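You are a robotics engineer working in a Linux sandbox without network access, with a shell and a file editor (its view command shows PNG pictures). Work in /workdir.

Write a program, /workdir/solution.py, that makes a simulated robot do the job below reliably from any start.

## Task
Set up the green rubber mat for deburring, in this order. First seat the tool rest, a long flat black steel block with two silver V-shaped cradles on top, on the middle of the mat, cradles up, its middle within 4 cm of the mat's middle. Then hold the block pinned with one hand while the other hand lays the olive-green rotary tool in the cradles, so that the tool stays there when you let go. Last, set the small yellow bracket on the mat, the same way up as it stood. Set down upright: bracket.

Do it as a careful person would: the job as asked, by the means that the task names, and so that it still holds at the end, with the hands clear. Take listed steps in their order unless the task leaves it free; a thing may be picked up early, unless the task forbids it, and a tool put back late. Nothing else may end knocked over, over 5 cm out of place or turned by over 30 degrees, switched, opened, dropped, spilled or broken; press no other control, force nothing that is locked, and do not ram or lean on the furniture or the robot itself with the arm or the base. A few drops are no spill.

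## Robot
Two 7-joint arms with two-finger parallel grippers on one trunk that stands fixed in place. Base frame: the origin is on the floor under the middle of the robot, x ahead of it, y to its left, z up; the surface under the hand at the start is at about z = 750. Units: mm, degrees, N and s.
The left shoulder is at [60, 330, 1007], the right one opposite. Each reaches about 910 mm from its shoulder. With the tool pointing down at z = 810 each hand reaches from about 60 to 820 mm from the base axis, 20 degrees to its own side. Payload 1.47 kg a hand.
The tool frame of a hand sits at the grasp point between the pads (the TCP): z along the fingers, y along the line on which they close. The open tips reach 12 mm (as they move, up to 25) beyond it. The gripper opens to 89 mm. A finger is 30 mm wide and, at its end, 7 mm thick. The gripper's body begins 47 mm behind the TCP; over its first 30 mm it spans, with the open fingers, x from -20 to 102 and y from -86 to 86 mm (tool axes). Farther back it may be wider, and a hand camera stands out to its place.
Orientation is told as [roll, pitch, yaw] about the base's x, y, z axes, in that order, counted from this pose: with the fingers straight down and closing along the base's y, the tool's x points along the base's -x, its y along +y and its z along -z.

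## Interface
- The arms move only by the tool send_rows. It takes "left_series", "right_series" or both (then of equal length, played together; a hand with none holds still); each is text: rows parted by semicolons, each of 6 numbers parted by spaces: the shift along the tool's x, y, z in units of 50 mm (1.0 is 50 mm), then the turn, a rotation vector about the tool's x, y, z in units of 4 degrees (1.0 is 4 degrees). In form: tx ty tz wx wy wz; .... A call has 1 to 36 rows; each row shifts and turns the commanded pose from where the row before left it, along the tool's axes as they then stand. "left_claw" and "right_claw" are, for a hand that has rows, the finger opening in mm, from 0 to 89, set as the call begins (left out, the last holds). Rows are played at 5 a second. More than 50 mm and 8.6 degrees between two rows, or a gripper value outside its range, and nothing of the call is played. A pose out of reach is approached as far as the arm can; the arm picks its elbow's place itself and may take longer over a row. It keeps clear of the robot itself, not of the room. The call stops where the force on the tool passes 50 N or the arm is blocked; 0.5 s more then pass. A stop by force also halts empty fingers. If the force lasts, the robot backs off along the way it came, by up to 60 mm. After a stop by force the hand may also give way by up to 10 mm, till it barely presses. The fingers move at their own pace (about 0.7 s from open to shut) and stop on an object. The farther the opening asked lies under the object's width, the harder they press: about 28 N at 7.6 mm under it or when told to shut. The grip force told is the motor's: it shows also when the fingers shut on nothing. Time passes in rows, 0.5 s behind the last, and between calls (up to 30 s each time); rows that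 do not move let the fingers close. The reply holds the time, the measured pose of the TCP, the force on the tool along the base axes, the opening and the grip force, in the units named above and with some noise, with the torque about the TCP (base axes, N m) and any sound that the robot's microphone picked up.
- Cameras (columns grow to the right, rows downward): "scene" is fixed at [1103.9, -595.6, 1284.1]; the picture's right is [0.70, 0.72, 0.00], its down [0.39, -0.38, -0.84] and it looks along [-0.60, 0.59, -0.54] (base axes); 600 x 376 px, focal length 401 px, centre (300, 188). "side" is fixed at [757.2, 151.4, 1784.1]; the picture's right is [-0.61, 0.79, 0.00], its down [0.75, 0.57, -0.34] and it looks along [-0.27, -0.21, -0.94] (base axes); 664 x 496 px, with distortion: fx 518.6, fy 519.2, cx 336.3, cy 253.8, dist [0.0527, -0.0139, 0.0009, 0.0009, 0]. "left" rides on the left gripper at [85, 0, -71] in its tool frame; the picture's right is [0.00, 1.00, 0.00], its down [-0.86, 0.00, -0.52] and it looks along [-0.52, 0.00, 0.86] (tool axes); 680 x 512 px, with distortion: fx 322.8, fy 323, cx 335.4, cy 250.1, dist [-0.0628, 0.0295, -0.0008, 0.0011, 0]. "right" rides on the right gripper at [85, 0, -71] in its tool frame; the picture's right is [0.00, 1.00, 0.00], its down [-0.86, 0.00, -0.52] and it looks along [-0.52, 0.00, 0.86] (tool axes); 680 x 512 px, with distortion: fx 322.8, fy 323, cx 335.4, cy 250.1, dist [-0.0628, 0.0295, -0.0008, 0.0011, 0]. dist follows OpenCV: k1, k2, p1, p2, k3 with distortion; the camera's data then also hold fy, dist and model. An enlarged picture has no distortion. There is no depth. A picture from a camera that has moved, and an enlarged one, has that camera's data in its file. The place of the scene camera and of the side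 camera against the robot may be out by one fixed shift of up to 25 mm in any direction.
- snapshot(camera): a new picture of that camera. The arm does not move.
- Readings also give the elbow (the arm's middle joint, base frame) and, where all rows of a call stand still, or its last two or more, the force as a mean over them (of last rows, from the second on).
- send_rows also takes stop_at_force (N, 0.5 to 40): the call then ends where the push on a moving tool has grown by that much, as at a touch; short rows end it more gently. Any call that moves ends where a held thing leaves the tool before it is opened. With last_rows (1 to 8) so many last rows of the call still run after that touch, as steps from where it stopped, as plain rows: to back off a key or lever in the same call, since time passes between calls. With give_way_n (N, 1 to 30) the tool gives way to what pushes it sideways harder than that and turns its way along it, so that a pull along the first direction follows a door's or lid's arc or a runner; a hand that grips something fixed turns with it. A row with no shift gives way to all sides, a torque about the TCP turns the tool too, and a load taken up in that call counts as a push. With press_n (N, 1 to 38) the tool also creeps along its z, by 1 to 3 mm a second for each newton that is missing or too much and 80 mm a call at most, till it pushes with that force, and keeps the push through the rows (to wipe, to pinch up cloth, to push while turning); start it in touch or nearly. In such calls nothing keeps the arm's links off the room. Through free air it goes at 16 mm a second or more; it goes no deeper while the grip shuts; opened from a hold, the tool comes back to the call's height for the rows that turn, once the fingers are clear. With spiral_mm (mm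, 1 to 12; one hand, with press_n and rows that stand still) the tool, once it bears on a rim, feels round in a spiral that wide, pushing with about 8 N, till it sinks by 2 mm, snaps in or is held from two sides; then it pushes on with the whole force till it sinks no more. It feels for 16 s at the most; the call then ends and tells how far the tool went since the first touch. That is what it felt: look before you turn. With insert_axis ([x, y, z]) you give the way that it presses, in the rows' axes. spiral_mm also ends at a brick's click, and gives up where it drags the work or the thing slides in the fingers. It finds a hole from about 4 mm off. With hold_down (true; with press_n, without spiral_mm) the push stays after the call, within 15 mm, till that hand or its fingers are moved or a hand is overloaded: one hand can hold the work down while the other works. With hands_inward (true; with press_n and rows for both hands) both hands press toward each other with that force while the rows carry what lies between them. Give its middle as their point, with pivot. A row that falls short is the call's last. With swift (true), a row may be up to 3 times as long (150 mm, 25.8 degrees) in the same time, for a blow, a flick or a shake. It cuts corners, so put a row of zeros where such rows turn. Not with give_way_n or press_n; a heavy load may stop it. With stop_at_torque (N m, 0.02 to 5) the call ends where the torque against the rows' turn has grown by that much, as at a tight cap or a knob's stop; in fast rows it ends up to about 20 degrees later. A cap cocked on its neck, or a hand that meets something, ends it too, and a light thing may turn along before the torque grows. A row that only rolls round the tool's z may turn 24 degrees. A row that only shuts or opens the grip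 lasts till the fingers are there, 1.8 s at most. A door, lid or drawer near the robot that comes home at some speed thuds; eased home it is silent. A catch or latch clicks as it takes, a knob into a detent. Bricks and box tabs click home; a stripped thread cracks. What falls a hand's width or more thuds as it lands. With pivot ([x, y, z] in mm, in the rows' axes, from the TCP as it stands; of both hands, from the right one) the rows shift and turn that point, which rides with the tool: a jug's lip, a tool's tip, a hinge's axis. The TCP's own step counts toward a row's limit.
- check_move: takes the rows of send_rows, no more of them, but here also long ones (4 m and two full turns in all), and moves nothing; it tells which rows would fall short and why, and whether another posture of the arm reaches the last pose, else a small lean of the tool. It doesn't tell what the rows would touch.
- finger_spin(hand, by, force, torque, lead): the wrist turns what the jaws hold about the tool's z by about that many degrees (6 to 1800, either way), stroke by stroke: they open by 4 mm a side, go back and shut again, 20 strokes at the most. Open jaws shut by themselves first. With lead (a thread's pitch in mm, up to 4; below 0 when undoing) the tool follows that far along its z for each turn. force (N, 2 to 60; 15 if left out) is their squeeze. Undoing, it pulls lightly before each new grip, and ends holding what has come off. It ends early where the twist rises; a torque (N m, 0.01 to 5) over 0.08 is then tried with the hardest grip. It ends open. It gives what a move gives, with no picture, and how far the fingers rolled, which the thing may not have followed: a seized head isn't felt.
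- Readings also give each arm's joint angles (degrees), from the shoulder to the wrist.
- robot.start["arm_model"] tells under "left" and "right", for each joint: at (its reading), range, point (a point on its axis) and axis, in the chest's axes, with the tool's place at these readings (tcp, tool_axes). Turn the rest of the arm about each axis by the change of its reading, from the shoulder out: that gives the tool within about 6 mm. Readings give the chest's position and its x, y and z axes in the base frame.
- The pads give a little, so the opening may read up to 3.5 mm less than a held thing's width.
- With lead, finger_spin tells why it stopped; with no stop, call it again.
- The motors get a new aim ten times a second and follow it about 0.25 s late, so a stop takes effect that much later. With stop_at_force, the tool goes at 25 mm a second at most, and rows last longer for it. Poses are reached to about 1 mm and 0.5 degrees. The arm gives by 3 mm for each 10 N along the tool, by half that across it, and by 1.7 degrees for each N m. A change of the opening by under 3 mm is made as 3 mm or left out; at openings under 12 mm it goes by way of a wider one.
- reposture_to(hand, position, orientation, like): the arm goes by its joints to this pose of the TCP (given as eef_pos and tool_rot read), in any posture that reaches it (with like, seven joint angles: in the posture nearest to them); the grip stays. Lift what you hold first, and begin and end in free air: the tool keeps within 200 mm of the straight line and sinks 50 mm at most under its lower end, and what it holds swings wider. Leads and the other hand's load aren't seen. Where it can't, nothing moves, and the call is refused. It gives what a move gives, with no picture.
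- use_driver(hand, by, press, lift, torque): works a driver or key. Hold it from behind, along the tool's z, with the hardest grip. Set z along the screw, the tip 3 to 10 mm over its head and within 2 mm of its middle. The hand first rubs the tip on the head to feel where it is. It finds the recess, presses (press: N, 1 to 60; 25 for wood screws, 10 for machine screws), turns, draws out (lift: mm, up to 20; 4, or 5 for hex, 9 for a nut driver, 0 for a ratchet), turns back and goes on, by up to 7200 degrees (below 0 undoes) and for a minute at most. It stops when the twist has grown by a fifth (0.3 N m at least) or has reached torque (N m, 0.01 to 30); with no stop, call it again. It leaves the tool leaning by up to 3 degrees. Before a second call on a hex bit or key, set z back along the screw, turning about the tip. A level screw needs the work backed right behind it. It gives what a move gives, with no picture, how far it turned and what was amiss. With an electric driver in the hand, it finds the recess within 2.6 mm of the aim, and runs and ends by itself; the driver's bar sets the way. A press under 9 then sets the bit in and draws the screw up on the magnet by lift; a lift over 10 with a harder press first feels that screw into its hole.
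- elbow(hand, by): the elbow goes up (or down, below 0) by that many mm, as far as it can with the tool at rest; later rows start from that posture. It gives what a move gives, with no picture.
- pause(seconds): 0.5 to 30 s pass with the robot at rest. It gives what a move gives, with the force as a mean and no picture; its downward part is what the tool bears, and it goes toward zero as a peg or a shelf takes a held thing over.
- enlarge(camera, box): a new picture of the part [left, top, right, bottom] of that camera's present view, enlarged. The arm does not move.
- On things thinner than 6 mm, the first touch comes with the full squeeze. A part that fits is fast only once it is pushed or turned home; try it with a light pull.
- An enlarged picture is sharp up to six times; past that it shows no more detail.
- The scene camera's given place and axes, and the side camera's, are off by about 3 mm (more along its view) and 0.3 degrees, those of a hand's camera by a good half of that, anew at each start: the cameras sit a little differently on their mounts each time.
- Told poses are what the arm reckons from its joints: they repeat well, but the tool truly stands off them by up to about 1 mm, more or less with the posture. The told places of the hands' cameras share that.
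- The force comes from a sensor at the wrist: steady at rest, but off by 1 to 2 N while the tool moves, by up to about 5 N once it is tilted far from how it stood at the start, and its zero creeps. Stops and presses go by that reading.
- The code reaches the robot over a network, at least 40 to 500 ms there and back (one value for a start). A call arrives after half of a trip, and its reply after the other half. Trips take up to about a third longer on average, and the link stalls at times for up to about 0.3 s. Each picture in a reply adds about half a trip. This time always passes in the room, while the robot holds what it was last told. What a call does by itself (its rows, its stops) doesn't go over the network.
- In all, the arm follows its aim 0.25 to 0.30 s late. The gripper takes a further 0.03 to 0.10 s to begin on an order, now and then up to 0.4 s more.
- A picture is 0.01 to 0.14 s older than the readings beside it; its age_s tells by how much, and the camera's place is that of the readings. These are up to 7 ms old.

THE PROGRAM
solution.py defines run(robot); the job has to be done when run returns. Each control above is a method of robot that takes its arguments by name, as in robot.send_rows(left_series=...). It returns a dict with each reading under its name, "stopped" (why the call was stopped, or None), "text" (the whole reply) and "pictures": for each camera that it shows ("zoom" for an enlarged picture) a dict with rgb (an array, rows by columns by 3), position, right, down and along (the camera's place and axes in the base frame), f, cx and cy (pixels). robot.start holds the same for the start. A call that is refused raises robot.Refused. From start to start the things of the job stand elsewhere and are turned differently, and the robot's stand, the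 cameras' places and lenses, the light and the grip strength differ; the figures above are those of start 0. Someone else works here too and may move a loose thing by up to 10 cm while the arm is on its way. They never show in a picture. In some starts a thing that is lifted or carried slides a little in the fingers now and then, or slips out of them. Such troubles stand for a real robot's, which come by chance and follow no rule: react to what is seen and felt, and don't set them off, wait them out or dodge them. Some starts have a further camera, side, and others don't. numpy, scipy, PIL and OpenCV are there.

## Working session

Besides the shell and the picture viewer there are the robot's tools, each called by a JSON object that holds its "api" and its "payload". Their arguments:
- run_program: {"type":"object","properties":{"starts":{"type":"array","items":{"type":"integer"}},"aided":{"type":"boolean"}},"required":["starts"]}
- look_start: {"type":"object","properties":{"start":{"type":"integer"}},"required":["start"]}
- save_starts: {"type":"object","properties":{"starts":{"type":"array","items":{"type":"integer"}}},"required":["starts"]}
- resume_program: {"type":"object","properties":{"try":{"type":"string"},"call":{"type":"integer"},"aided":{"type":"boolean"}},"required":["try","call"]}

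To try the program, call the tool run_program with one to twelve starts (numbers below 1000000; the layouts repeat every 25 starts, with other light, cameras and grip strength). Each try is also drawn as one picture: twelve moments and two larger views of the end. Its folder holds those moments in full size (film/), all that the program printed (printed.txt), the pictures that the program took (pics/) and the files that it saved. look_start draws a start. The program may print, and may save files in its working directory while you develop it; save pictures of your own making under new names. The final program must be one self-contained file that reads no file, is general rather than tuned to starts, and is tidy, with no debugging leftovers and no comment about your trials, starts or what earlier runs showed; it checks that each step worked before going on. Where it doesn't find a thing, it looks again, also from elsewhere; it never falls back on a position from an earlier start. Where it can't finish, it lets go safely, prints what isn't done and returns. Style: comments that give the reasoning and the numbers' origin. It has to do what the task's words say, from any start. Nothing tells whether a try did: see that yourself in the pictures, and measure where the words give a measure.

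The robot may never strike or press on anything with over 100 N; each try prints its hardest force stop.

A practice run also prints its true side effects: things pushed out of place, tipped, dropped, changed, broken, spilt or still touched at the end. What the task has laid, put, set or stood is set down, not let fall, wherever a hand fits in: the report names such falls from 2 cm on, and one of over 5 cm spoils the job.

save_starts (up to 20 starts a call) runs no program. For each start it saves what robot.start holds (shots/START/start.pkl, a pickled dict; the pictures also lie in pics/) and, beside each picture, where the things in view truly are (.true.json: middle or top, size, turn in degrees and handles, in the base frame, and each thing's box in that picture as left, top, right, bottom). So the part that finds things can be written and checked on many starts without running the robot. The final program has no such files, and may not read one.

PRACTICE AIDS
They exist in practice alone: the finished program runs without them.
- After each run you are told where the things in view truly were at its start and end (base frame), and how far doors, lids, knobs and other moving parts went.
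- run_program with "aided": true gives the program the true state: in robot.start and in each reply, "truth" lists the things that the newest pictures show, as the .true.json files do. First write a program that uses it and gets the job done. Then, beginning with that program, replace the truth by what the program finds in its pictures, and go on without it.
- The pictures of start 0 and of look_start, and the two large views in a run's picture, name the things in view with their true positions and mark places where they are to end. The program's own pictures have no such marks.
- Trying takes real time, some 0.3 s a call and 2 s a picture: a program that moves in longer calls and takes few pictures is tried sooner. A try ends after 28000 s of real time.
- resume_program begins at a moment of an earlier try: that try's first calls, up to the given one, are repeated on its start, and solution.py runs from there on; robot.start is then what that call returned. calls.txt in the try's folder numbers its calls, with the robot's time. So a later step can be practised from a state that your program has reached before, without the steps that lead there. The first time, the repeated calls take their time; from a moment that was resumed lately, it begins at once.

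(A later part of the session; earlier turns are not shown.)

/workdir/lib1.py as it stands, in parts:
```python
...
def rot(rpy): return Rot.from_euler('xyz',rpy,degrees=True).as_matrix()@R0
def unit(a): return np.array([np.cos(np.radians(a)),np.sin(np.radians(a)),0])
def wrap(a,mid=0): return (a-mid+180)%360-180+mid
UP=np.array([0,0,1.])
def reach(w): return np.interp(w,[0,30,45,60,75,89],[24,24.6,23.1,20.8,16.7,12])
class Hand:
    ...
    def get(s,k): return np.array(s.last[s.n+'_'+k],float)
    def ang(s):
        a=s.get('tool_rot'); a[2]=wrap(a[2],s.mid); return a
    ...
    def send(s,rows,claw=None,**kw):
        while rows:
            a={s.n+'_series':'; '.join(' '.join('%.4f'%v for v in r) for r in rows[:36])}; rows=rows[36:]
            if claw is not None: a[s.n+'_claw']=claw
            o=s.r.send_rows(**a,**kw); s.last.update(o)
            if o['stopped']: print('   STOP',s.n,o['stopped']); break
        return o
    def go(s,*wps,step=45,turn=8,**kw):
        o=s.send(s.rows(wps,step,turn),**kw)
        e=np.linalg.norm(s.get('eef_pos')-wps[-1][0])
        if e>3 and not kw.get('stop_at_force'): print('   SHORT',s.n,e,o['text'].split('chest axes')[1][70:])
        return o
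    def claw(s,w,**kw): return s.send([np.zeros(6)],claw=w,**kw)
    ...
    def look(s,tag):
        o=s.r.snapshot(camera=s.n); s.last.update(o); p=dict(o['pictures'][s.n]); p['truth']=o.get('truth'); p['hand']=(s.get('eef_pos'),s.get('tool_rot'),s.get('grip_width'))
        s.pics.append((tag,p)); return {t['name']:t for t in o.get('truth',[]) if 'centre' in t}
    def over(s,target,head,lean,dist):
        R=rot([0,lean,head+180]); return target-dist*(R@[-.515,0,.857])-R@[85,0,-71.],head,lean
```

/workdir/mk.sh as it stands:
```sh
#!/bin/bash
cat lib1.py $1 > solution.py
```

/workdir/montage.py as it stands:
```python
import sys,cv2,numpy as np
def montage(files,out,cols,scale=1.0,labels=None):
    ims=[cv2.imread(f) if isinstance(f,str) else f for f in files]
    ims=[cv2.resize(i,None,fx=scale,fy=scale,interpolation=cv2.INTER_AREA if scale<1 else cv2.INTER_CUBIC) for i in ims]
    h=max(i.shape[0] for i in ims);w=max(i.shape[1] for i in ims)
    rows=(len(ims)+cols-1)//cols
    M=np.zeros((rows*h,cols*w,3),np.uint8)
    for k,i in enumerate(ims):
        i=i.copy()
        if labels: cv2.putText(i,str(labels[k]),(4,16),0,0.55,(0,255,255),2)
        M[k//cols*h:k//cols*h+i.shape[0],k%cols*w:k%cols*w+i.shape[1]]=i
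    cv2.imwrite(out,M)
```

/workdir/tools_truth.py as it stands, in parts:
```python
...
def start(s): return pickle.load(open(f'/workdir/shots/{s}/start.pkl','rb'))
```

View /workdir/runs/006_start0/film.png

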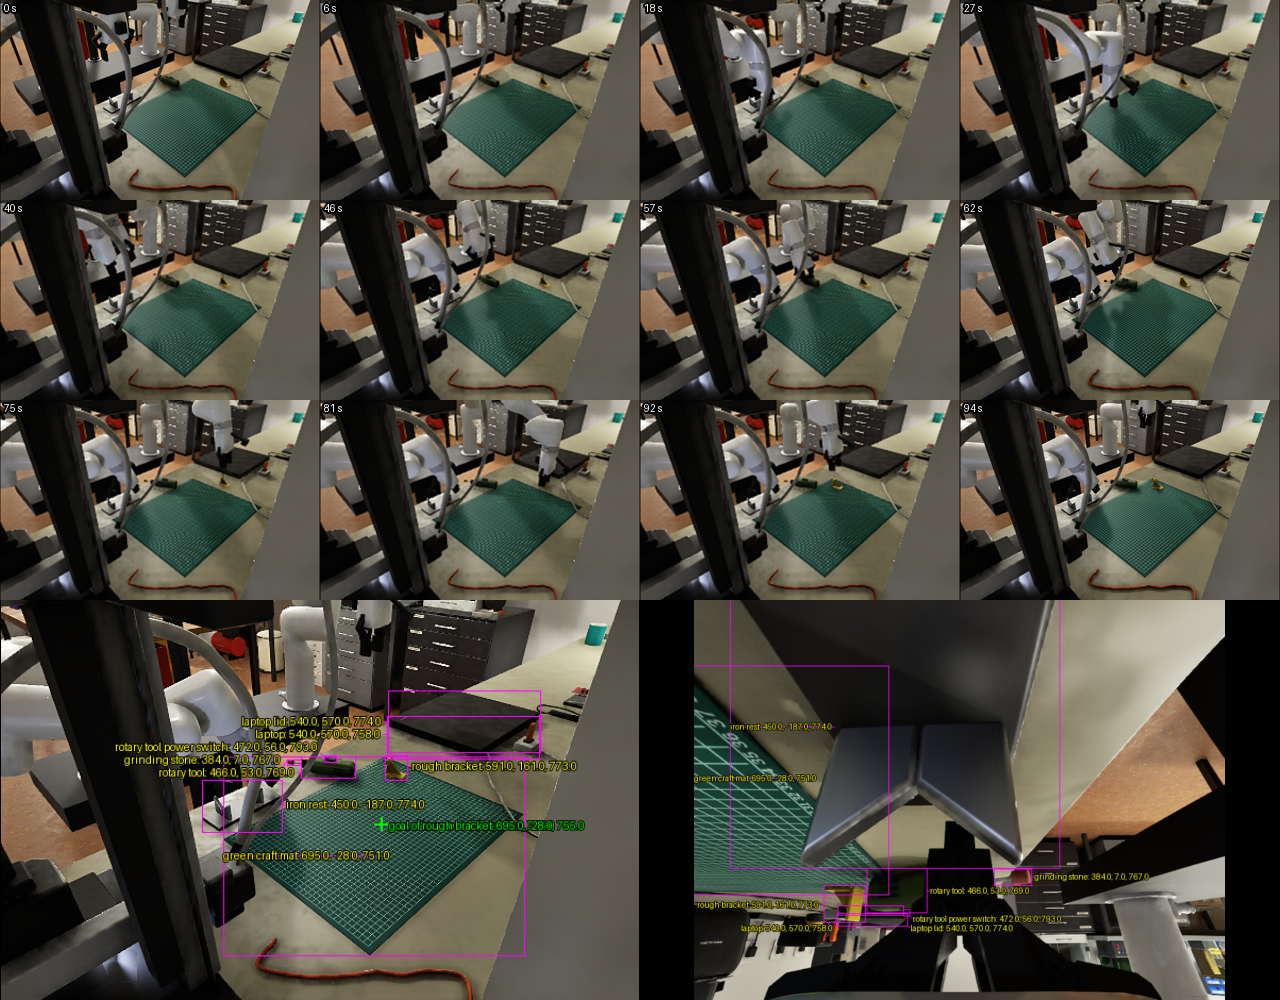

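```bash
cd /workdir; cat > ex4.py <<'E'
np.set_printoptions(suppress=True,precision=2)
def run(robot):
    last=dict(robot.start);pics=[]
    L=Hand(robot,'left',last,pics);R=Hand(robot,'right',last,pics)
    T={t['name']:t for t in robot.start['truth'] if 'centre' in t}
    def rest(): t=T['iron rest']; return np.array(t['centre'])*[1,1,0],t['yaw']+90
    def show(tag,n): t=T[n]; print('  ',tag,t['centre'],t['yaw'],t['tilt'],t['foot_top_z'])
    def say(t): print('  ',t,R.get('eef_pos')[2],'F',R.get('wrist_force'),'T',R.get('wrist_torque'),'w',R.get('grip_width'),R.get('gripper_force'))
    L.go((np.array([380,330,1000.]),270,0))
    c,a=rest(); h=a if abs(wrap(a-90))<90 else a+180
    R.go((c+900*UP,h,0),claw=80)
    for k in range(3):
        R.go((c+835*UP,h,0),claw=80);T.update(R.look('a'))
        c,a=rest(); h=a if abs(wrap(a-90))<90 else a+180
        R.go((c+835*UP,h,0),(c+780*UP,h,0));R.go((c+758*UP,h,0),stop_at_force=4)
        z=R.get('eef_pos')[2]-reach(80)+reach(60)+[0.5,0,-0.5][k]
        R.go((c+z*UP,h,0));R.claw(0);say('grip')
        for dz in (2,4,6,9,14):
            o=R.go((c+(z+dz)*UP,h,0),step=2);say('lift')
            if o['stopped']:break
        T.update(R.look('a'));show('held','iron rest')
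        for i in range(2):
            if R.get('grip_width')<50: break
            R.go((c+[60*(1-i),0,z+14],h,0),step=15);T.update(R.look('a'));show('held','iron rest');say('c')
        if R.get('grip_width')>50: R.go((c+(z-5)*UP,h,0),stop_at_force=7)
        R.claw(80)
E
./mk.sh ex4.py; sed -i "s/print('   STOP',s.n,o\['stopped'\])/print('   STOP',s.n,o['stopped'][11:70]) if 'as much' not in o['stopped'] else 0/" lib1.py; ./mk.sh ex4.py
```

```text
(no output)
```

{"api": "run_program", "payload": {"starts": [0,1], "aided": true}}

```text
start 0: the program ran to its end; ended at 68 s after 53 calls; force stops 0; side effects: none; picture: runs/007_start0/film.png
truly, at the start (base frame, mm): iron rest middle [445.0, -176.0, 774.0], turned 5.0 degrees; green craft mat middle [695.0, -28.0, 751.0], turned -90.0 degrees; rotary tool middle [458.0, 90.0, 769.0], turned -90.0 degrees; iron rest top [445.0, -176.0, 778.0], turned 5.0 degrees; rough bracket middle [667.0, 280.0, 771.0], turned 9.0 degrees; rotary tool power switch middle [464.0, 90.0, 793.0], turned to -7.0 degrees (shut -7.0, open 7.0); grinding stone middle [364.0, 90.0, 767.0], turned to 0.0 degrees (shut 0.0, open 360.0); computer mouse middle [515.0, -378.0, 765.0], turned -96.0 degrees; filament tube middle [706.0, -444.0, 1097.0]
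truly, at the end (base frame, mm): iron rest middle [464.0, -88.0, 774.0], turned 5.0 degrees; green craft mat middle [695.0, -28.0, 751.0], turned -90.0 degrees; rotary tool middle [458.0, 90.0, 769.0], turned -90.0 degrees; iron rest top [464.0, -88.0, 778.0], turned 5.0 degrees; rough bracket middle [667.0, 280.0, 771.0], turned 9.0 degrees; rotary tool power switch middle [464.0, 90.0, 793.0], turned to -7.0 degrees (shut -7.0, open 7.0); grinding stone middle [364.0, 90.0, 767.0], turned to 0.0 degrees (shut 0.0, open 360.0); computer mouse middle [515.0, -378.0, 765.0], turned -96.0 degrees; laptop lid middle [540.0, 570.0, 774.0], turned to -0.0 degrees (shut 0.0, open 115.0); laptop middle [540.0, 570.0, 758.0], turned -90.0 degrees
truly, parts that move: rotary tool power switch turns from -7 (shut) to 7 (open) degrees: -7 at the start, -7 to -7 on the way, -7 at the end; grinding stone turns from 0 (shut) to 360 (open) degrees: 0 at the start, 0 to 0 on the way, 0 at the end; laptop lid turns from 0 (shut) to 115 (open) degrees: -0 at the start, -0 to -0 on the way, -0 at the end
   grip 771.7 F [-1.3 -1.   1.8] T [-0.1   0.14  0.07] w 60.1 27.9
   lift 771.9 F [-0.3  0.1 -4.4] T [ 0.   -0.05  0.  ] w 60.1 28.4
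   lift 778.6 F [-0.6 -0.3 -4.6] T [ 0.03 -0.08  0.  ] w 60.1 28.0
   lift 777.5 F [-0.1  0.  -4.7] T [ 0.01 -0.02 -0.01] w 60.1 28.2
   lift 781.4 F [-0.3 -0.2 -5.2] T [ 0.05 -0.06 -0.01] w 60.1 28.0
   lift 786.1 F [-0.3 -0.2 -5.2] T [ 0.03 -0.05  0.01] w 60.1 27.8
   held [419.0, -88.0, 788.0] 5.0 0 [764.0, 812.0]
   STOP right row 5 (right hand): the held thing left the tool; the comma
   held [463.0, -89.0, 774.0] 5.0 0 [750.0, 798.0]
   c 786.1 F [-0.3 -0.1  0.7] T [ 0.01 -0.09  0.01] w 0.0 18.9
   grip 771.2 F [-0.9 -0.8  0.7] T [ 0.07 -0.13 -0.09] w 60.1 28.1
   lift 772.1 F [-0.2 -0.2 -4.9] T [ 0.03 -0.03  0.  ] w 60.1 27.9
   lift 775.9 F [-0.5  0.  -5. ] T [ 0.03 -0.07  0.  ] w 60.1 27.6
   lift 779.1 F [-0.6 -0.3 -5.3] T [ 0.06 -0.09  0.  ] w 60.1 27.5
   lift 781.0 F [-0.9  0.  -5. ] T [ 0.02 -0.12  0.  ] w 60.1 27.0
   lift 785.8 F [-0.3 -0.3 -5.2] T [ 0.04 -0.05  0.01] w 60.1 28.0
   held [463.0, -90.0, 789.0] 5.0 0 [764.0, 813.0]
   held [523.0, -89.0, 788.0] 5.0 0 [763.0, 813.0]
   c 785.1 F [ 0.2 -0.2 -4.6] T [0.05 0.02 0.  ] w 60.1 28.3
   held [463.0, -90.0, 789.0] 5.0 0 [765.0, 814.0]
   c 786.6 F [ 0.1 -0.1 -5.1] T [0.03 0.02 0.  ] w 60.1 28.0
   grip 771.6 F [-1.8 -1.3  1.9] T [0.09 0.13 0.11] w 60.1 27.8
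   lift 773.0 F [-0.3 -0.2 -4.7] T [ 0.03 -0.05  0.01] w 60.1 28.1
   lift 775.2 F [-0.1  0.2 -5. ] T [-0.03 -0.01  0.02] w 60.1 27.5
   lift 780.4 F [ 0.   0.1 -5.1] T [-0.02  0.01 -0.02] w 60.1 27.4
   lift 780.3 F [-0.1  0.1 -4.7] T [-0.02 -0.03 -0.01] w 60.1 28.2
   lift 786.6 F [ 0.3 -0.1 -5.3] T [ 0.02  0.05 -0.01] w 60.1 27.9
   held [464.0, -88.0, 789.0] 5.0 0 [765.0, 813.0]
   held [523.0, -88.0, 788.0] 5.0 1 [763.0, 812.0]
   c 785.6 F [ 0.   0.  -5.1] T [ 0.05  0.   -0.01] w 60.1 28.1
   held [464.0, -89.0, 789.0] 5.0 0 [764.0, 813.0]
   c 786.2 F [-0.1 -0.2 -5. ] T [ 0.04 -0.04  0.01] w 60.1 28.0

start 1: the program ran to its end; ended at 72 s after 56 calls; force stops 0; side effects: none; picture: runs/007_start1/film.png
truly, at the start (base frame, mm): iron rest middle [316.0, -132.0, 774.0], turned 171.0 degrees; green craft mat middle [595.0, -78.0, 751.0], turned -90.0 degrees; rotary tool middle [358.0, 40.0, 769.0], turned -90.0 degrees; iron rest top [316.0, -132.0, 778.0], turned 171.0 degrees; rough bracket middle [488.0, 231.0, 771.0], turned 175.0 degrees; rotary tool power switch middle [364.0, 40.0, 793.0], turned to -7.0 degrees (shut -7.0, open 7.0); grinding stone middle [264.0, 40.0, 767.0], turned to 0.0 degrees (shut 0.0, open 360.0); filament tube middle [606.0, -494.0, 1097.0]; computer mouse middle [415.0, -428.0, 765.0], turned -96.0 degrees; feeder tube middle [755.0, -435.0, 1129.0]; laptop lid middle [440.0, 520.0, 774.0], turned to -0.0 degrees (shut 0.0, open 115.0); laptop middle [440.0, 520.0, 758.0], turned -90.0 degrees; usb stick middle [650.0, 480.0, 803.0], turned -90.0 degrees
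truly, at the end (base frame, mm): iron rest middle [347.0, -207.0, 774.0], turned 170.0 degrees; green craft mat middle [595.0, -78.0, 751.0], turned -90.0 degrees; rotary tool middle [358.0, 40.0, 769.0], turned -90.0 degrees; iron rest top [347.0, -207.0, 778.0], turned 170.0 degrees; rough bracket middle [488.0, 231.0, 771.0], turned 175.0 degrees; computer mouse middle [415.0, -428.0, 765.0], turned -96.0 degrees; rotary tool power switch middle [364.0, 40.0, 793.0], turned to -7.0 degrees (shut -7.0, open 7.0); grinding stone middle [264.0, 40.0, 767.0], turned to 0.0 degrees (shut 0.0, open 360.0); laptop lid middle [440.0, 520.0, 774.0], turned to -0.0 degrees (shut 0.0, open 115.0); laptop middle [440.0, 520.0, 758.0], turned -90.0 degrees; usb stick middle [650.0, 480.0, 803.0], turned -90.0 degrees; usb hub middle [650.0, 480.0, 765.0], turned -90.0 degrees
truly, parts that move: rotary tool power switch turns from -7 (shut) to 7 (open) degrees: -7 at the start, -7 to -7 on the way, -7 at the end; grinding stone turns from 0 (shut) to 360 (open) degrees: 0 at the start, 0 to 0 on the way, 0 at the end; laptop lid turns from 0 (shut) to 115 (open) degrees: -0 at the start, -0 to -0 on the way, -0 at the end
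   grip 772.0 F [-1.7 -1.   3.1] T [0.06 0.18 0.08] w 60.0 20.8
   lift 772.1 F [-0.2  0.7 -3.4] T [ 0.08 -0.05  0.05] w 60.0 21.4
   lift 775.2 F [-0.1  0.2 -5.2] T [-0.04 -0.01  0.  ] w 60.0 21.1
   lift 778.4 F [-0.2  0.2 -4.8] T [-0.04 -0.02  0.01] w 60.0 20.7
   lift 780.8 F [-0.1 -0.1 -5.6] T [ 0.   -0.01  0.01] w 60.0 20.7
   lift 785.9 F [-0.2  0.2 -5.5] T [-0.03 -0.02  0.01] w 60.0 20.8
   held [347.0, -210.0, 787.0] 170.0 0 [763.0, 812.0]
   held [406.0, -209.0, 788.0] 170.0 0 [763.0, 812.0]
   c 785.3 F [ 0.2  0.2 -5.6] T [-0.03  0.02  0.  ] w 60.0 20.0
   held [347.0, -210.0, 788.0] 170.0 0 [764.0, 813.0]
   c 786.3 F [-0.2  0.1 -5.1] T [-0.02 -0.02  0.  ] w 60.0 21.2
   grip 771.5 F [0.4 0.4 0.3] T [-0.05  0.03 -0.02] w 60.0 21.0
   lift 771.6 F [-0.9 -0.6 -2.2] T [-0.19 -0.09 -0.05] w 60.0 20.8
   lift 774.6 F [ 0.1  0.9 -5.1] T [-0.15  0.01  0.  ] w 60.0 20.6
   lift 778.6 F [ 0.   0.  -5.3] T [-0.03  0.02 -0.01] w 60.0 20.8
   lift 780.7 F [ 0.   0.  -5.6] T [-0.01  0.01 -0.01] w 60.0 20.7
   lift 785.2 F [ 0.  -0.2 -5.4] T [ 0.01  0.01 -0.01] w 60.0 20.3
   held [348.0, -208.0, 788.0] 170.0 0 [764.0, 812.0]
   held [407.0, -209.0, 787.0] 170.0 0 [763.0, 812.0]
   c 785.2 F [-0.3  0.3 -5.1] T [-0.04 -0.03  0.  ] w 60.0 20.4
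   held [347.0, -208.0, 788.0] 170.0 0 [764.0, 812.0]
   c 785.8 F [ 0.3  0.1 -5.5] T [-0.04  0.05  0.  ] w 60.0 20.9
   grip 771.1 F [-0.6  0.   0.1] T [-0.05 -0.14 -0.02] w 60.0 20.8
   lift 771.1 F [-0.6 -0.1 -1.9] T [ 0.08 -0.08  0.05] w 60.0 20.8
   lift 774.2 F [ 0.  -0.2 -5.5] T [ 0.02  0.   -0.01] w 60.0 20.9
   lift 779.1 F [-0.5 -0.3 -5.5] T [ 0.   -0.03  0.  ] w 60.0 20.9
   lift 779.3 F [-0.1 -0.1 -5.6] T [-0.01 -0.01  0.  ] w 60.0 20.5
   lift 784.6 F [-0.3 -0.1 -5.3] T [-0.01 -0.03  0.  ] w 60.0 20.7
   held [347.0, -207.0, 788.0] 170.0 0 [764.0, 812.0]
   held [407.0, -208.0, 787.0] 170.0 0 [763.0, 812.0]
   c 784.5 F [ 0.1  0.1 -5.3] T [-0.02 -0.01  0.  ] w 60.0 21.3
   held [347.0, -207.0, 788.0] 170.0 0 [764.0, 812.0]
   c 785.3 F [-0.3  0.3 -5.4] T [-0.08 -0.02  0.  ] w 60.0 20.9
```

```bash
cd /workdir; cat > ex5.py <<'E'
np.set_printoptions(suppress=True,precision=1)
import builtins
LOG=open('log.txt','w')
def print(*a): builtins.print(*a,file=LOG,flush=True)
def run(robot):
    last=dict(robot.start);pics=[]
    try: job(robot,last,pics)
    finally: pickle.dump(pics,open('pics.pkl','wb'))
def job(robot,last,pics):
    L=Hand(robot,'left',last,pics);R=Hand(robot,'right',last,pics)
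    T={t['name']:t for t in robot.start['truth'] if 'centre' in t}
    m=np.array(T['green craft mat']['centre'])*[1,1,0]
    R.go((m+[-270,-170,1050],180,0));L.go((m+[-270,220,1050],180,0))
    T.update(R.look('survey'));T.update(L.look('survey'))
    L.go((np.array([380,330,1000.]),270,0))
    def pose(n,d=0,o=90): t=T[n]; return np.array(t['centre'])*[1,1,0]+d*unit(t['yaw']+o),t['yaw']+o
    def rel(H,n,tag):
        T.update(H.look(tag));t=T[n];Rm=rot([0,0,H.get('tool_rot')[2]])
        print('  ',tag,'t',last['t'],Rm.T@(np.array(t['centre'])-H.get('eef_pos')),'tilt',t['tilt'],'yaw',round(wrap(t['yaw']-H.get('tool_rot')[2])),t['foot_top_z'],'w',H.get('grip_width'),H.get('gripper_force'),'Fz',H.get('wrist_force')[2])
    def find(H,n,f,lean,dist,tag,w):
        for k in range(3):
            c,h,g=f();H.go(H.over(c+765*UP,h,lean[0],dist));T.update(H.look(tag+'_over'))
            if np.linalg.norm(f()[0]-c)>3: print(n,'MOVED before over',f()[0]-c)
            c,h,g=f();H.go((g+835*UP,h,lean[1]),claw=w);T.update(H.look(tag+'_near'))
            if np.linalg.norm(f()[0]-c)>3: print(n,'MOVED before near',f()[0]-c)
            else: return c,h,g
    # rest
    def f():
        c,a=pose('iron rest');return c,(a if abs(wrap(a-90))<90 else a+180),c
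    for k in range(4):
        c,h,g=find(R,'iron rest',f,(10,0),240,'rest',80);a=pose('iron rest')[1]
        R.go((c+780*UP,h,0));R.go((c+758*UP,h,0),stop_at_force=4)
        z=R.get('eef_pos')[2]-reach(80)+reach(60)+.3
        R.go((c+z*UP,h,0));R.claw(0);print('rest grip t',last['t'],R.get('grip_width'))
        goal=m+[-22,0,0];h2=h+wrap(-70-a,-90);ok=True
        for wp in [(c+(z+14)*UP,h,0),(np.array([m[0]-70,c[1],z+14]),h,0),(goal+(z+14)*UP,h2,0)]:
            o=R.go(wp,step=25);rel(R,'iron rest','rest_held')
            if o['stopped'] or R.get('grip_width')<50: ok=False;break
        if ok: R.go((goal+(z-5)*UP,h2,0),stop_at_force=6);print('down',R.get('eef_pos')[2]-z)
        R.claw(80);p=R.get('eef_pos');R.go((p+90*UP,R.ang()[2]+180,0));T.update(R.look('rest_set'))
        if ok: break
    c,a=pose('iron rest');u=unit(a)
    pinR=rot([0,-30,-90+180]);pin=c+76*u+760*UP-pinR@[15,0,24]
    R.go((pin+[0,-70,130],-90,-15),claw=0);T.update(R.look('pin_far'))
    R.go((pin+[0,-10,40],-90,-30),(pin+8*UP,-90,-30));R.go((pin-8*UP,-90,-30),stop_at_force=4)
    o=R.send([np.zeros(6)]*5,press_n=12,hold_down=True,insert_axis=list(pinR.T@-UP));R.say('pin');print(R.get('elbow')-m,pin)
    mid=c-7.5*u
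    L.go((mid-100*u+950*UP,a,20),L.over(mid+780*UP-10*u,a,30,200));T.update(L.look('rest_left'));print('rest moved by pin',pose('iron rest')[0]-c)
    L.go((mid-100*u+900*UP,a,30))
    def f():
        c,a=pose('rotary tool',11);return c,a,c-8*unit(a)
    for k in range(4):
        t,ta,g=find(L,'rotary tool',f,(30,30),200,'tool',50)
        L.go((g+782*UP,ta,30),stop_at_force=4);L.claw(0);L.say('tool grip');rel(L,'rotary tool','tool_gripped')
        g2=mid-8*u;ok=True;side=unit(a-90)*80
        for wp in [(g+797*UP,ta,30),(g+[60,0,797],ta,30),(g2+side+797*UP,a,30),(g2+840*UP,a,30)]:
            o=L.go(*([(g2+side+840*UP,a,30)] if wp[0][2]>830 else []),wp,step=25);rel(L,'rotary tool','tool_held')
            if o['stopped'] or L.get('grip_width')<25: ok=False;break
        if ok:
            L.say('hover');robot.snapshot(camera='side');L.go((g2+805*UP,a,30),stop_at_force=4);print('down',L.get('eef_pos')[2]);rel(L,'rotary tool','tool_down')
        L.claw(56);p=L.get('eef_pos');L.go((p*[1,1,0]+880*UP,L.ang()[2]+180,30),step=20);T.update(L.look('tool_laid'))
        print('tool',T['rotary tool'],'rest',T['iron rest'],'off',(pose('rotary tool',11)[0]-mid)@u)
        if ok: break
    R.say('pin')
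    L.go((g2-100*u+950*UP,a,20))
    R.go((pin+[0,-30,60],-90,-30),step=20);R.go((pin+[-50,-100,170],-90,-10),(np.array([380,-280,980]),-90,0))
    def f():
        c,a=pose('rough bracket',0,0);return c,(a if abs(wrap(a+40))<90 else a+180),c-6*unit(a)
    for k in range(4):
        b,h,g=find(L,'rough bracket',f,(5,0),200,'brk',50)
        L.go((g+776*UP,h,0),stop_at_force=4);L.claw(0);print('brk grip t',last['t'],L.get('grip_width'));rel(L,'rough bracket','brk_gripped')
        q=m+[-125,190,0];ok=True
        for wp in [(g+790*UP,h,0),((g+q)/2+790*UP,h,0),(q+790*UP,h,0)]:
            o=L.go(wp,step=25);rel(L,'rough bracket','brk_held')
            if o['stopped'] or L.get('grip_width')<20: ok=False;break
        if ok: L.go((q+770*UP,h,0),stop_at_force=3);print('down',L.get('eef_pos')[2])
        L.claw(52);p=L.get('eef_pos');L.go((p+80*UP,h,0),step=20);T.update(L.look('brk_set'));print(T['rough bracket'])
        if ok: break
    L.go((m+[-270,220,1050],200,0));L.look('end')
E
./mk.sh ex5.py
```

```text
(no output)
```

{"api": "run_program", "payload": {"starts": [0,4,21,12], "aided": true}}

```text
start 0: the program ran to its end; ended at 99 s after 74 calls; force stops 0; side effects: none; picture: runs/008_start0/film.png
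truly, at the start (base frame, mm): iron rest middle [445.0, -176.0, 774.0], turned 5.0 degrees; green craft mat middle [695.0, -28.0, 751.0], turned -90.0 degrees; rotary tool middle [458.0, 90.0, 769.0], turned -90.0 degrees; iron rest top [445.0, -176.0, 778.0], turned 5.0 degrees; rough bracket middle [667.0, 280.0, 771.0], turned 9.0 degrees; rotary tool power switch middle [464.0, 90.0, 793.0], turned to -7.0 degrees (shut -7.0, open 7.0); grinding stone middle [364.0, 90.0, 767.0], turned to 0.0 degrees (shut 0.0, open 360.0); computer mouse middle [515.0, -378.0, 765.0], turned -96.0 degrees; filament tube middle [706.0, -444.0, 1097.0]
truly, at the end (base frame, mm): iron rest middle [674.0, -27.0, 776.0], turned -160.0 degrees; green craft mat middle [695.0, -28.0, 751.0], turned -90.0 degrees; rotary tool middle [667.0, -10.0, 812.0], turned -160.0 degrees; iron rest top [674.0, -27.0, 780.0], turned -160.0 degrees; rough bracket middle [576.0, 162.0, 773.0], turned 9.0 degrees; computer mouse middle [515.0, -378.0, 765.0], turned -96.0 degrees; grinding stone middle [635.0, 78.0, 810.0], turned to 0.0 degrees (shut 0.0, open 360.0); filament tube middle [706.0, -444.0, 1097.0]; rotary tool power switch middle [669.0, -16.0, 835.0], turned to -7.0 degrees (shut -7.0, open 7.0); belt tension knob middle [455.0, -637.0, 800.0], turned to 0.0 degrees (shut 0.0, open 360.0); short black lead middle [439.0, -636.0, 752.0]; desk printer print head middle [687.0, -604.0, 924.0], slid to 0.0 (shut 0.0, open 140.0)
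truly, parts that move: rotary tool power switch turns from -7 (shut) to 7 (open) degrees: -7 at the start, -7 to -7 on the way, -7 at the end; grinding stone turns from 0 (shut) to 360 (open) degrees: 0 at the start, 0 to 0 on the way, 0 at the end; laptop lid turns from 0 (shut) to 115 (open) degrees: -0 at the start, -0 to -0 on the way, -0 at the end; green organiser box right clip turns from 0 (shut) to 80 (open) degrees: 0 at the start, 0 to 0 on the way, 0 at the end; green organiser box left clip turns from 0 (shut) to 80 (open) degrees: 0 at the start, 0 to 0 on the way, 0 at the end; blue spring clamp jaw turns from 0 (shut) to 38 (open) degrees: -0 at the start, -0 to -0 on the way, -0 at the end; green organiser box lid turns from 0 (shut) to 110 (open) degrees: -0 at the start, -0 to -0 on the way, -0 at the end; belt tension knob turns from 0 (shut) to 360 (open) degrees: 0 at the start, 0 to 0 on the way, 0 at the end

start 4: the program ran to its end; ended at 90 s after 74 calls; force stops 0; side effects: none; picture: runs/008_start4/film.png
truly, at the start (base frame, mm): iron rest middle [287.0, -121.0, 774.0], turned 170.0 degrees; green craft mat middle [545.0, -28.0, 751.0], turned -90.0 degrees; rotary tool middle [308.0, 90.0, 769.0], turned -90.0 degrees; iron rest top [287.0, -121.0, 778.0], turned 170.0 degrees; rough bracket middle [259.0, 262.0, 771.0], turned 31.0 degrees; rotary tool power switch middle [314.0, 90.0, 793.0], turned to -7.0 degrees (shut -7.0, open 7.0); filament tube middle [556.0, -444.0, 1097.0]; grinding stone middle [214.0, 90.0, 767.0], turned to 0.0 degrees (shut 0.0, open 360.0); feeder tube middle [705.0, -385.0, 1129.0]; computer mouse middle [365.0, -378.0, 765.0], turned -96.0 degrees
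truly, at the end (base frame, mm): iron rest middle [524.0, -28.0, 776.0], turned -160.0 degrees; green craft mat middle [546.0, -28.0, 751.0], turned -90.0 degrees; rotary tool middle [518.0, -9.0, 812.0], turned -160.0 degrees; iron rest top [524.0, -28.0, 780.0], turned -160.0 degrees; rough bracket middle [426.0, 167.0, 773.0], turned 31.0 degrees; computer mouse middle [365.0, -378.0, 765.0], turned -96.0 degrees; filament tube middle [556.0, -444.0, 1097.0]; rotary tool power switch middle [520.0, -15.0, 835.0], turned to -7.0 degrees (shut -7.0, open 7.0); grinding stone middle [485.0, 78.0, 810.0], turned to -0.0 degrees (shut 0.0, open 360.0); desk printer print head middle [537.0, -604.0, 924.0], slid to 0.0 (shut 0.0, open 140.0); feeder tube middle [705.0, -385.0, 1129.0]; desk printer gantry middle [591.0, -604.0, 896.0], slid to -0.0 (shut 0.0, open 240.0); belt tension knob middle [305.0, -637.0, 800.0], turned to 0.0 degrees (shut 0.0, open 360.0); black build plate middle [530.0, -649.0, 854.0], turned -90.0 degrees; desk printer bed middle [538.0, -647.0, 846.0], slid to 0.0 (shut 0.0, open 110.0); orange test lead middle [744.0, -310.0, 753.0]
truly, parts that move: rotary tool power switch turns from -7 (shut) to 7 (open) degrees: -7 at the start, -7 to -7 on the way, -7 at the end; grinding stone turns from 0 (shut) to 360 (open) degrees: 0 at the start, 0 to 0 on the way, -0 at the end; laptop lid turns from 0 (shut) to 115 (open) degrees: -0 at the start, -0 to -0 on the way, -0 at the end; green organiser box right clip turns from 0 (shut) to 80 (open) degrees: 0 at the start, 0 to 0 on the way, 0 at the end; green organiser box left clip turns from 0 (shut) to 80 (open) degrees: 0 at the start, 0 to 0 on the way, 0 at the end; green organiser box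 lid turns from 0 (shut) to 110 (open) degrees: -0 at the start, -0 to -0 on the way, -0 at the end; blue spring clamp jaw turns from 0 (shut) to 38 (open) degrees: -0 at the start, -0 to -0 on the way, -0 at the end; desk printer print head slides from 0 (shut) to 140 (open) mm: 0 at the start, 0 to 0 on the way, 0 at the end

start 21: the program ran to its end; ended at 122 s after 119 calls; force stops 0; side effects: none; picture: runs/008_start21/film.png
truly, at the start (base frame, mm): iron rest middle [475.0, -133.0, 774.0], turned -29.0 degrees; green craft mat middle [745.0, -78.0, 751.0], turned -90.0 degrees; rotary tool middle [508.0, 40.0, 769.0], turned -90.0 degrees; iron rest top [475.0, -133.0, 778.0], turned -29.0 degrees; rough bracket middle [643.0, 248.0, 771.0], turned 139.0 degrees; computer mouse middle [565.0, -428.0, 765.0], turned -96.0 degrees; rotary tool power switch middle [514.0, 40.0, 793.0], turned to -7.0 degrees (shut -7.0, open 7.0); grinding stone middle [414.0, 40.0, 767.0], turned to 0.0 degrees (shut 0.0, open 360.0); filament tube middle [756.0, -494.0, 1097.0]
truly, at the end (base frame, mm): iron rest middle [725.0, -79.0, 776.0], turned -160.0 degrees; green craft mat middle [746.0, -78.0, 751.0], turned -90.0 degrees; rotary tool middle [719.0, -63.0, 812.0], turned -160.0 degrees; iron rest top [725.0, -79.0, 780.0], turned -160.0 degrees; rough bracket middle [615.0, 115.0, 773.0], turned 139.0 degrees; computer mouse middle [565.0, -428.0, 765.0], turned -96.0 degrees; grinding stone middle [687.0, 25.0, 810.0], turned to -0.0 degrees (shut 0.0, open 360.0); rotary tool power switch middle [721.0, -69.0, 835.0], turned to -7.0 degrees (shut -7.0, open 7.0); filament tube middle [756.0, -494.0, 1097.0]
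truly, parts that move: rotary tool power switch turns from -7 (shut) to 7 (open) degrees: -7 at the start, -7 to -7 on the way, -7 at the end; grinding stone turns from 0 (shut) to 360 (open) degrees: 0 at the start, 0 to 0 on the way, -0 at the end; laptop lid turns from 0 (shut) to 115 (open) degrees: -0 at the start, -0 to -0 on the way, -0 at the end; green organiser box left clip turns from 0 (shut) to 80 (open) degrees: 0 at the start, 0 to 0 on the way, 0 at the end; green organiser box right clip turns from 0 (shut) to 80 (open) degrees: 0 at the start, 0 to 0 on the way, 0 at the end; blue spring clamp jaw turns from 0 (shut) to 38 (open) degrees: -0 at the start, -0 to -0 on the way, -0 at the end; green organiser box lid turns from 0 (shut) to 110 (open) degrees: -0 at the start, -0 to -0 on the way, -0 at the end

start 12: the program ran to its end; ended at 108 s after 89 calls; force stops 0; side effects: none; picture: runs/008_start12/film.png
truly, at the start (base frame, mm): iron rest middle [436.0, -350.0, 774.0], turned 32.0 degrees; green craft mat middle [695.0, -178.0, 751.0], turned -90.0 degrees; rotary tool middle [458.0, -60.0, 769.0], turned -90.0 degrees; iron rest top [436.0, -350.0, 778.0], turned 32.0 degrees; rough bracket middle [680.0, 158.0, 771.0], turned 15.0 degrees; rotary tool power switch middle [464.0, -60.0, 793.0], turned to -7.0 degrees (shut -7.0, open 7.0); grinding stone middle [364.0, -60.0, 767.0], turned to 0.0 degrees (shut 0.0, open 360.0); computer mouse middle [515.0, -528.0, 765.0], turned -96.0 degrees; filament tube middle [706.0, -594.0, 1097.0]
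truly, at the end (base frame, mm): iron rest middle [675.0, -178.0, 776.0], turned -160.0 degrees; green craft mat middle [696.0, -178.0, 751.0], turned -90.0 degrees; rotary tool middle [668.0, -160.0, 812.0], turned -160.0 degrees; iron rest top [675.0, -178.0, 780.0], turned -160.0 degrees; rough bracket middle [575.0, 13.0, 773.0], turned 15.0 degrees; grinding stone middle [637.0, -72.0, 810.0], turned to 0.0 degrees (shut 0.0, open 360.0); rotary tool power switch middle [670.0, -166.0, 835.0], turned to -7.0 degrees (shut -7.0, open 7.0); computer mouse middle [515.0, -528.0, 765.0], turned -96.0 degrees
truly, parts that move: rotary tool power switch turns from -7 (shut) to 7 (open) degrees: -7 at the start, -7 to -7 on the way, -7 at the end; grinding stone turns from 0 (shut) to 360 (open) degrees: 0 at the start, 0 to 0 on the way, 0 at the end; laptop lid turns from 0 (shut) to 115 (open) degrees: -0 at the start, -0 to -0 on the way, -0 at the end; belt tension knob turns from 0 (shut) to 360 (open) degrees: 0 at the start, 0 to 0 on the way, 0 at the end; desk printer print head slides from 0 (shut) to 140 (open) mm: 0 at the start, 0 to 0 on the way, 0 at the end; desk printer gantry slides from 0 (shut) to 240 (open) mm: -0 at the start, -0 to -0 on the way, -0 at the end; green organiser box left clip turns from 0 (shut) to 80 (open) degrees: 0 at the start, 0 to 0 on the way, 0 at the end; blue spring clamp jaw turns from 0 (shut) to 38 (open) degrees: -0 at the start, -0 to -0 on the way, -0 at the end
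```

```bash
cd /workdir; for s in 0 4 21 12; do echo == $s; grep -v "^{\|^tool {" runs/008_start$s/log.txt | grep "STOP\|SHORT\|MOVED\|^pin t\|^hover\|^tool grip\|^down\|^\[" | cut -c1-200 | awk '!/^pin t/ || !s++'; done; grep "_held\|_gripped\|_down" runs/008_start21/log.txt | cut -c1-110
```

```text
== 0
down 1.621428571428737
   SHORT right 3.330410744033143 
   SHORT right 3.5619462703071108 
pin t 38.3 [699.7 -98.8 788.5] [ -0.4 -30.2  90.4] F [-4.4 -1.9 11.8] T [-0.2  0.1 -0.1] w 0.0 22.1 J [148.1 -90.3 -94.2  75.1 -65.7  65.8 127. ]
[-359.  -411.9 1002. ] [699.  -97.4 788.3]
tool grip t 52.3 [460.5  90.2 781.7] [   0.    29.9 -179.9] F [-0.8  0.3  0.4] T [-0.  -0.1 -0. ] w 35.9 27.8 J [ 55.4  15.4 -26.9 139.1 -82.1   8.1 111.2]
hover t 60.8 [667.  -12.6 839.5] [ -0.1  29.9 110.1] F [ 0.5  0.2 -2.3] T [-0.   0.1 -0. ] w 35.9 27.7 J [-17.8  58.8  57.3  89.1 -39.4  35.  -26.7]
down 830.7
   SHORT right 8.076490614431426 
down 778.5
== 4
down 1.5214285714287143
pin t 35.9 [548.7 -98.5 788.6] [ -0.1 -30.1  89.9] F [-5.5 -1.2 13.2] T [-0.2  0.1 -0. ] w 0.0 22.0 J [ 41.1  28.6 -25.9 116.5  63.2  46.4  59.9]
[-333.1 -200.  1241. ] [549.  -98.4 788.3]
tool grip t 49.7 [310.8  89.8 782.2] [ -0.2  30.1 179.8] F [-2.7 -0.7  4.1] T [0.2 0.1 0. ] w 36.0 28.0 J [  9.3  -3.5  37.8 159.3 -83.7  19.7 126.9]
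hover t 56.8 [517.2 -13.8 840.3] [  0.1  29.7 110. ] F [-1.7  0.2 -1.5] T [ 0.  -0.2  0.1] w 36.0 28.5 J [-31.2  44.1  64.3 122.4 -50.2  20.6  -6.7]
down 833.3
   SHORT right 5.640766451967719 
down 777.5
== 21
   STOP right row 1 (right hand): the held thing left the tool; the comma
   SHORT right 192.8006198916701 n row 1 (right hand): the held thing left the tool; the commanded pose is now the measured one
   STOP right row 1 (right hand): the held thing left the tool; the comma
   SHORT right 192.60312384882687 opped in row 1 (right hand): the held thing left the tool; the commanded pose is now the measured one
   STOP right row 7 (right hand): the held thing left the tool; the comma
   SHORT right 64.41568488484518  (right hand): the held thing left the tool; the commanded pose is now the measured one
   SHORT right 3.2203197331434517 
down 1.0214285714287143
pin t 70.9 [ 750.1 -150.1  788.4] [  0.  -29.9  90.2] F [-5.4 -1.6 11.8] T [-0.1  0.2  0. ] w 0.0 22.1 J [ 23.8  67.1 -38.3  54.8  68.3  76.   71.1]
[-409.9 -166.9 1082.8] [ 750.  -150.4  788.3]
tool grip t 85.0 [510.7  39.8 782.4] [   0.2   30.1 -179.9] F [0.  0.8 0.8] T [-0.   0.2  0.1] w 36.0 28.0 J [ 87.5  34.9 -45.4 132.6  30.6   1.7  21.6]
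hover t 91.8 [718.7 -65.2 839.5] [  0.3  30.1 110. ] F [-0.7  0.5 -2.2] T [-0.1 -0.1  0. ] w 36.0 27.8 J [ 17.4  56.   15.7  64.4  13.2  40.1 -54.9]
down 825.1
   SHORT right 8.79267701132427 
down 778.8
== 12
   STOP right row 5 (right hand): the held thing left the tool; the comma
   SHORT right 88.70364239121974 opped in row 5 (right hand): the held thing left the tool; the commanded pose is now the measured one
down 0.7214285714287598
pin t 50.5 [ 700.3 -249.9  788.3] [ -0.1 -30.   89.8] F [-5.2  0.2 12.3] T [-0.1  0.2  0. ] w 0.0 21.7 J [ 29.5  60.8 -51.5  77.   75.5  81.1  54.6]
[-378.1  -54.1 1121. ] [ 700.  -248.4  788.3]
tool grip t 65.5 [461.2 -59.7 782.8] [  -0.2   30.2 -180. ] F [ 0.  -0.4 -0.2] T [-0.  0.  0.] w 36.1 28.1 J [ 84.7  31.8 -38.1 124.5 -25.2  12.2  78.1]
hover t 73.2 [ 667.7 -163.5  839.3] [ -0.2  30.1 110.1] F [ 0.1 -0.1 -2.7] T [0. 0. 0.] w 36.1 27.8 J [ 15.8  62.2  35.4  62.3 -18.6  37.4 -29.8]
down 830.0
   SHORT right 8.116502710606586 
down 777.5
   rest_held t 16.0 [-0.6 -0.6 12.4] tilt 0 yaw 90 [750.0, 798.0] w 60.1 0.0 Fz 0.0
   rest_held t 16.8 [-3.1 -5.4 11.4] tilt 0 yaw 90 [750.0, 798.0] w 0.0 22.7 Fz -0.1
   rest_held t 28.5 [-0.3 -1.1 12.4] tilt 0 yaw 90 [750.0, 798.0] w 60.1 0.0 Fz 0.6
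   rest_held t 29.2 [-3.4 -6.6 10.8] tilt 0 yaw 90 [750.0, 798.0] w 0.0 22.7 Fz 0.2
   rest_held t 40.9 [-0.5  1.  -3.6] tilt 0 yaw 90 [763.0, 813.0] w 60.1 27.9 Fz -5.1
   rest_held t 43.0 [-17.8 -53.6  11.2] tilt 2 yaw 87 [750.0, 802.0] w 0.0 21.7 Fz 0.3
   rest_held t 54.3 [ 0.8 -0.2 -4.1] tilt 2 yaw 90 [763.0, 814.0] w 60.1 27.5 Fz -5.5
   rest_held t 56.2 [ 1.2 -0.3 -2.2] tilt 2 yaw 90 [765.0, 816.0] w 60.1 27.3 Fz -5.5
   rest_held t 60.5 [ 1.  -0.3 -1.8] tilt 2 yaw 90 [765.0, 815.0] w 60.1 27.2 Fz -5.2
   tool_gripped t 85.0 [-1.7 -0.2 13.4] tilt 1 yaw 90 [750.0, 788.0] w 36.0 28.0 Fz 0.8
   tool_held t 86.0 [-1.9 -0.7 13.9] tilt 1 yaw 90 [764.0, 803.0] w 36.0 28.3 Fz -2.1
   tool_held t 87.3 [-1.9 -1.2 13.2] tilt 1 yaw 90 [764.0, 803.0] w 36.0 28.7 Fz -1.9
   tool_held t 89.9 [-2.6 -0.6 13.9] tilt 1 yaw 90 [763.0, 802.0] w 36.0 27.9 Fz -2.3
   tool_held t 91.8 [-2.3 -0.1 13.5] tilt 1 yaw 90 [807.0, 846.0] w 36.0 27.8 Fz -2.2
   tool_down t 93.8 [-2.6 -0.3 13.1] tilt 1 yaw 90 [792.0, 831.0] w 36.0 28.2 Fz 0.0
   brk_gripped t 110.1 [-6.3 -0.2  6. ] tilt 0 yaw 0 [750.0, 792.0] w 30.0 27.7 Fz 0.4
   brk_held t 111.1 [-6.5  0.2  6. ] tilt 0 yaw 0 [762.0, 804.0] w 30.0 27.9 Fz -0.1
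   brk_held t 112.5 [-6.   0.2  6.3] tilt 0 yaw 0 [763.0, 805.0] w 30.0 28.0 Fz 0.0
   brk_held t 113.9 [-6.2 -0.2  6.5] tilt 0 yaw 0 [763.0, 806.0] w 30.0 27.7 Fz -0.2
```

View /workdir/runs/008_start21/film.png

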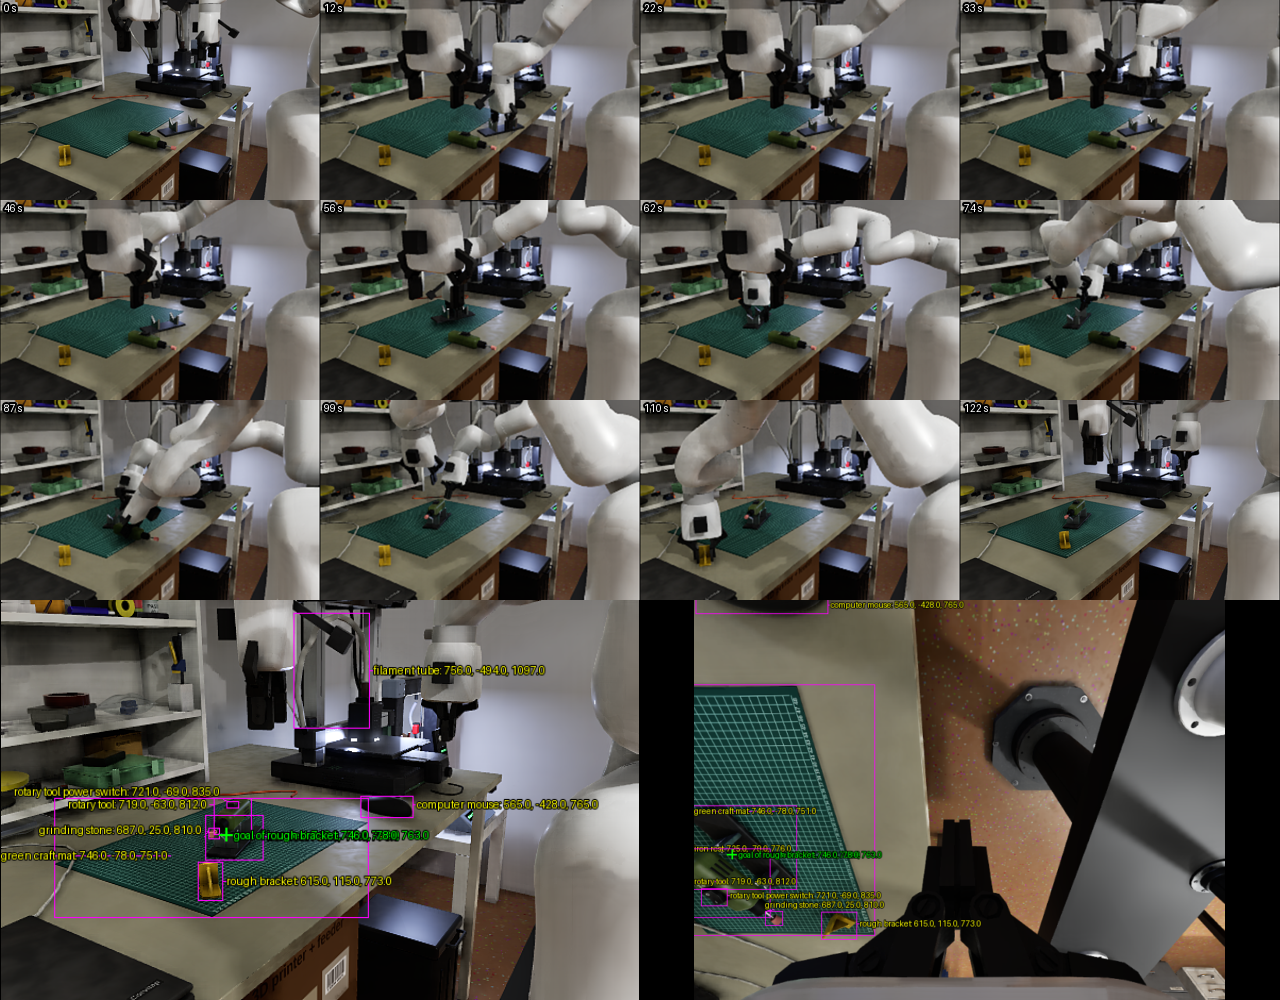

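```bash
cd /workdir; for s in 0 4 12; do grep "tool_held\|tool_down" runs/008_start$s/log.txt | tail -2| cut -c1-110; done; python3 -c "
from montage import *
import pickle
P=pickle.load(open('runs/008_start4/pics.pkl','rb'))
seen={};
for i,(t,p) in enumerate(P): seen[t if t!='survey' else t+str(i)]=p
k=[t for t in seen if t not in ('rest_held','tool_gripped','brk_gripped','end','tool_held')]
montage([seen[n]['rgb'][...,::-1] for n in k],'v/a.png',4,.66,k)
"
```

```text
   tool_held t 60.8 [-2.8  0.  17.5] tilt 4 yaw 90 [799.0, 844.0] w 35.9 27.7 Fz -2.3
   tool_down t 63.1 [-2.5  0.1 17.7] tilt 4 yaw 90 [791.0, 836.0] w 35.9 27.5 Fz -0.8
   tool_held t 56.8 [-4.9 -0.5 19.3] tilt 4 yaw 90 [799.0, 843.0] w 36.0 28.5 Fz -1.5
   tool_down t 58.5 [-4.4 -0.8 19.3] tilt 4 yaw 90 [792.0, 836.0] w 36.0 27.6 Fz -1.7
   tool_held t 73.2 [-3.5 -0.5 17.3] tilt 3 yaw 90 [800.0, 844.0] w 36.1 27.8 Fz -2.7
   tool_down t 75.1 [-3.5 -0.1 17. ] tilt 3 yaw 90 [791.0, 835.0] w 36.1 27.8 Fz -0.9
```

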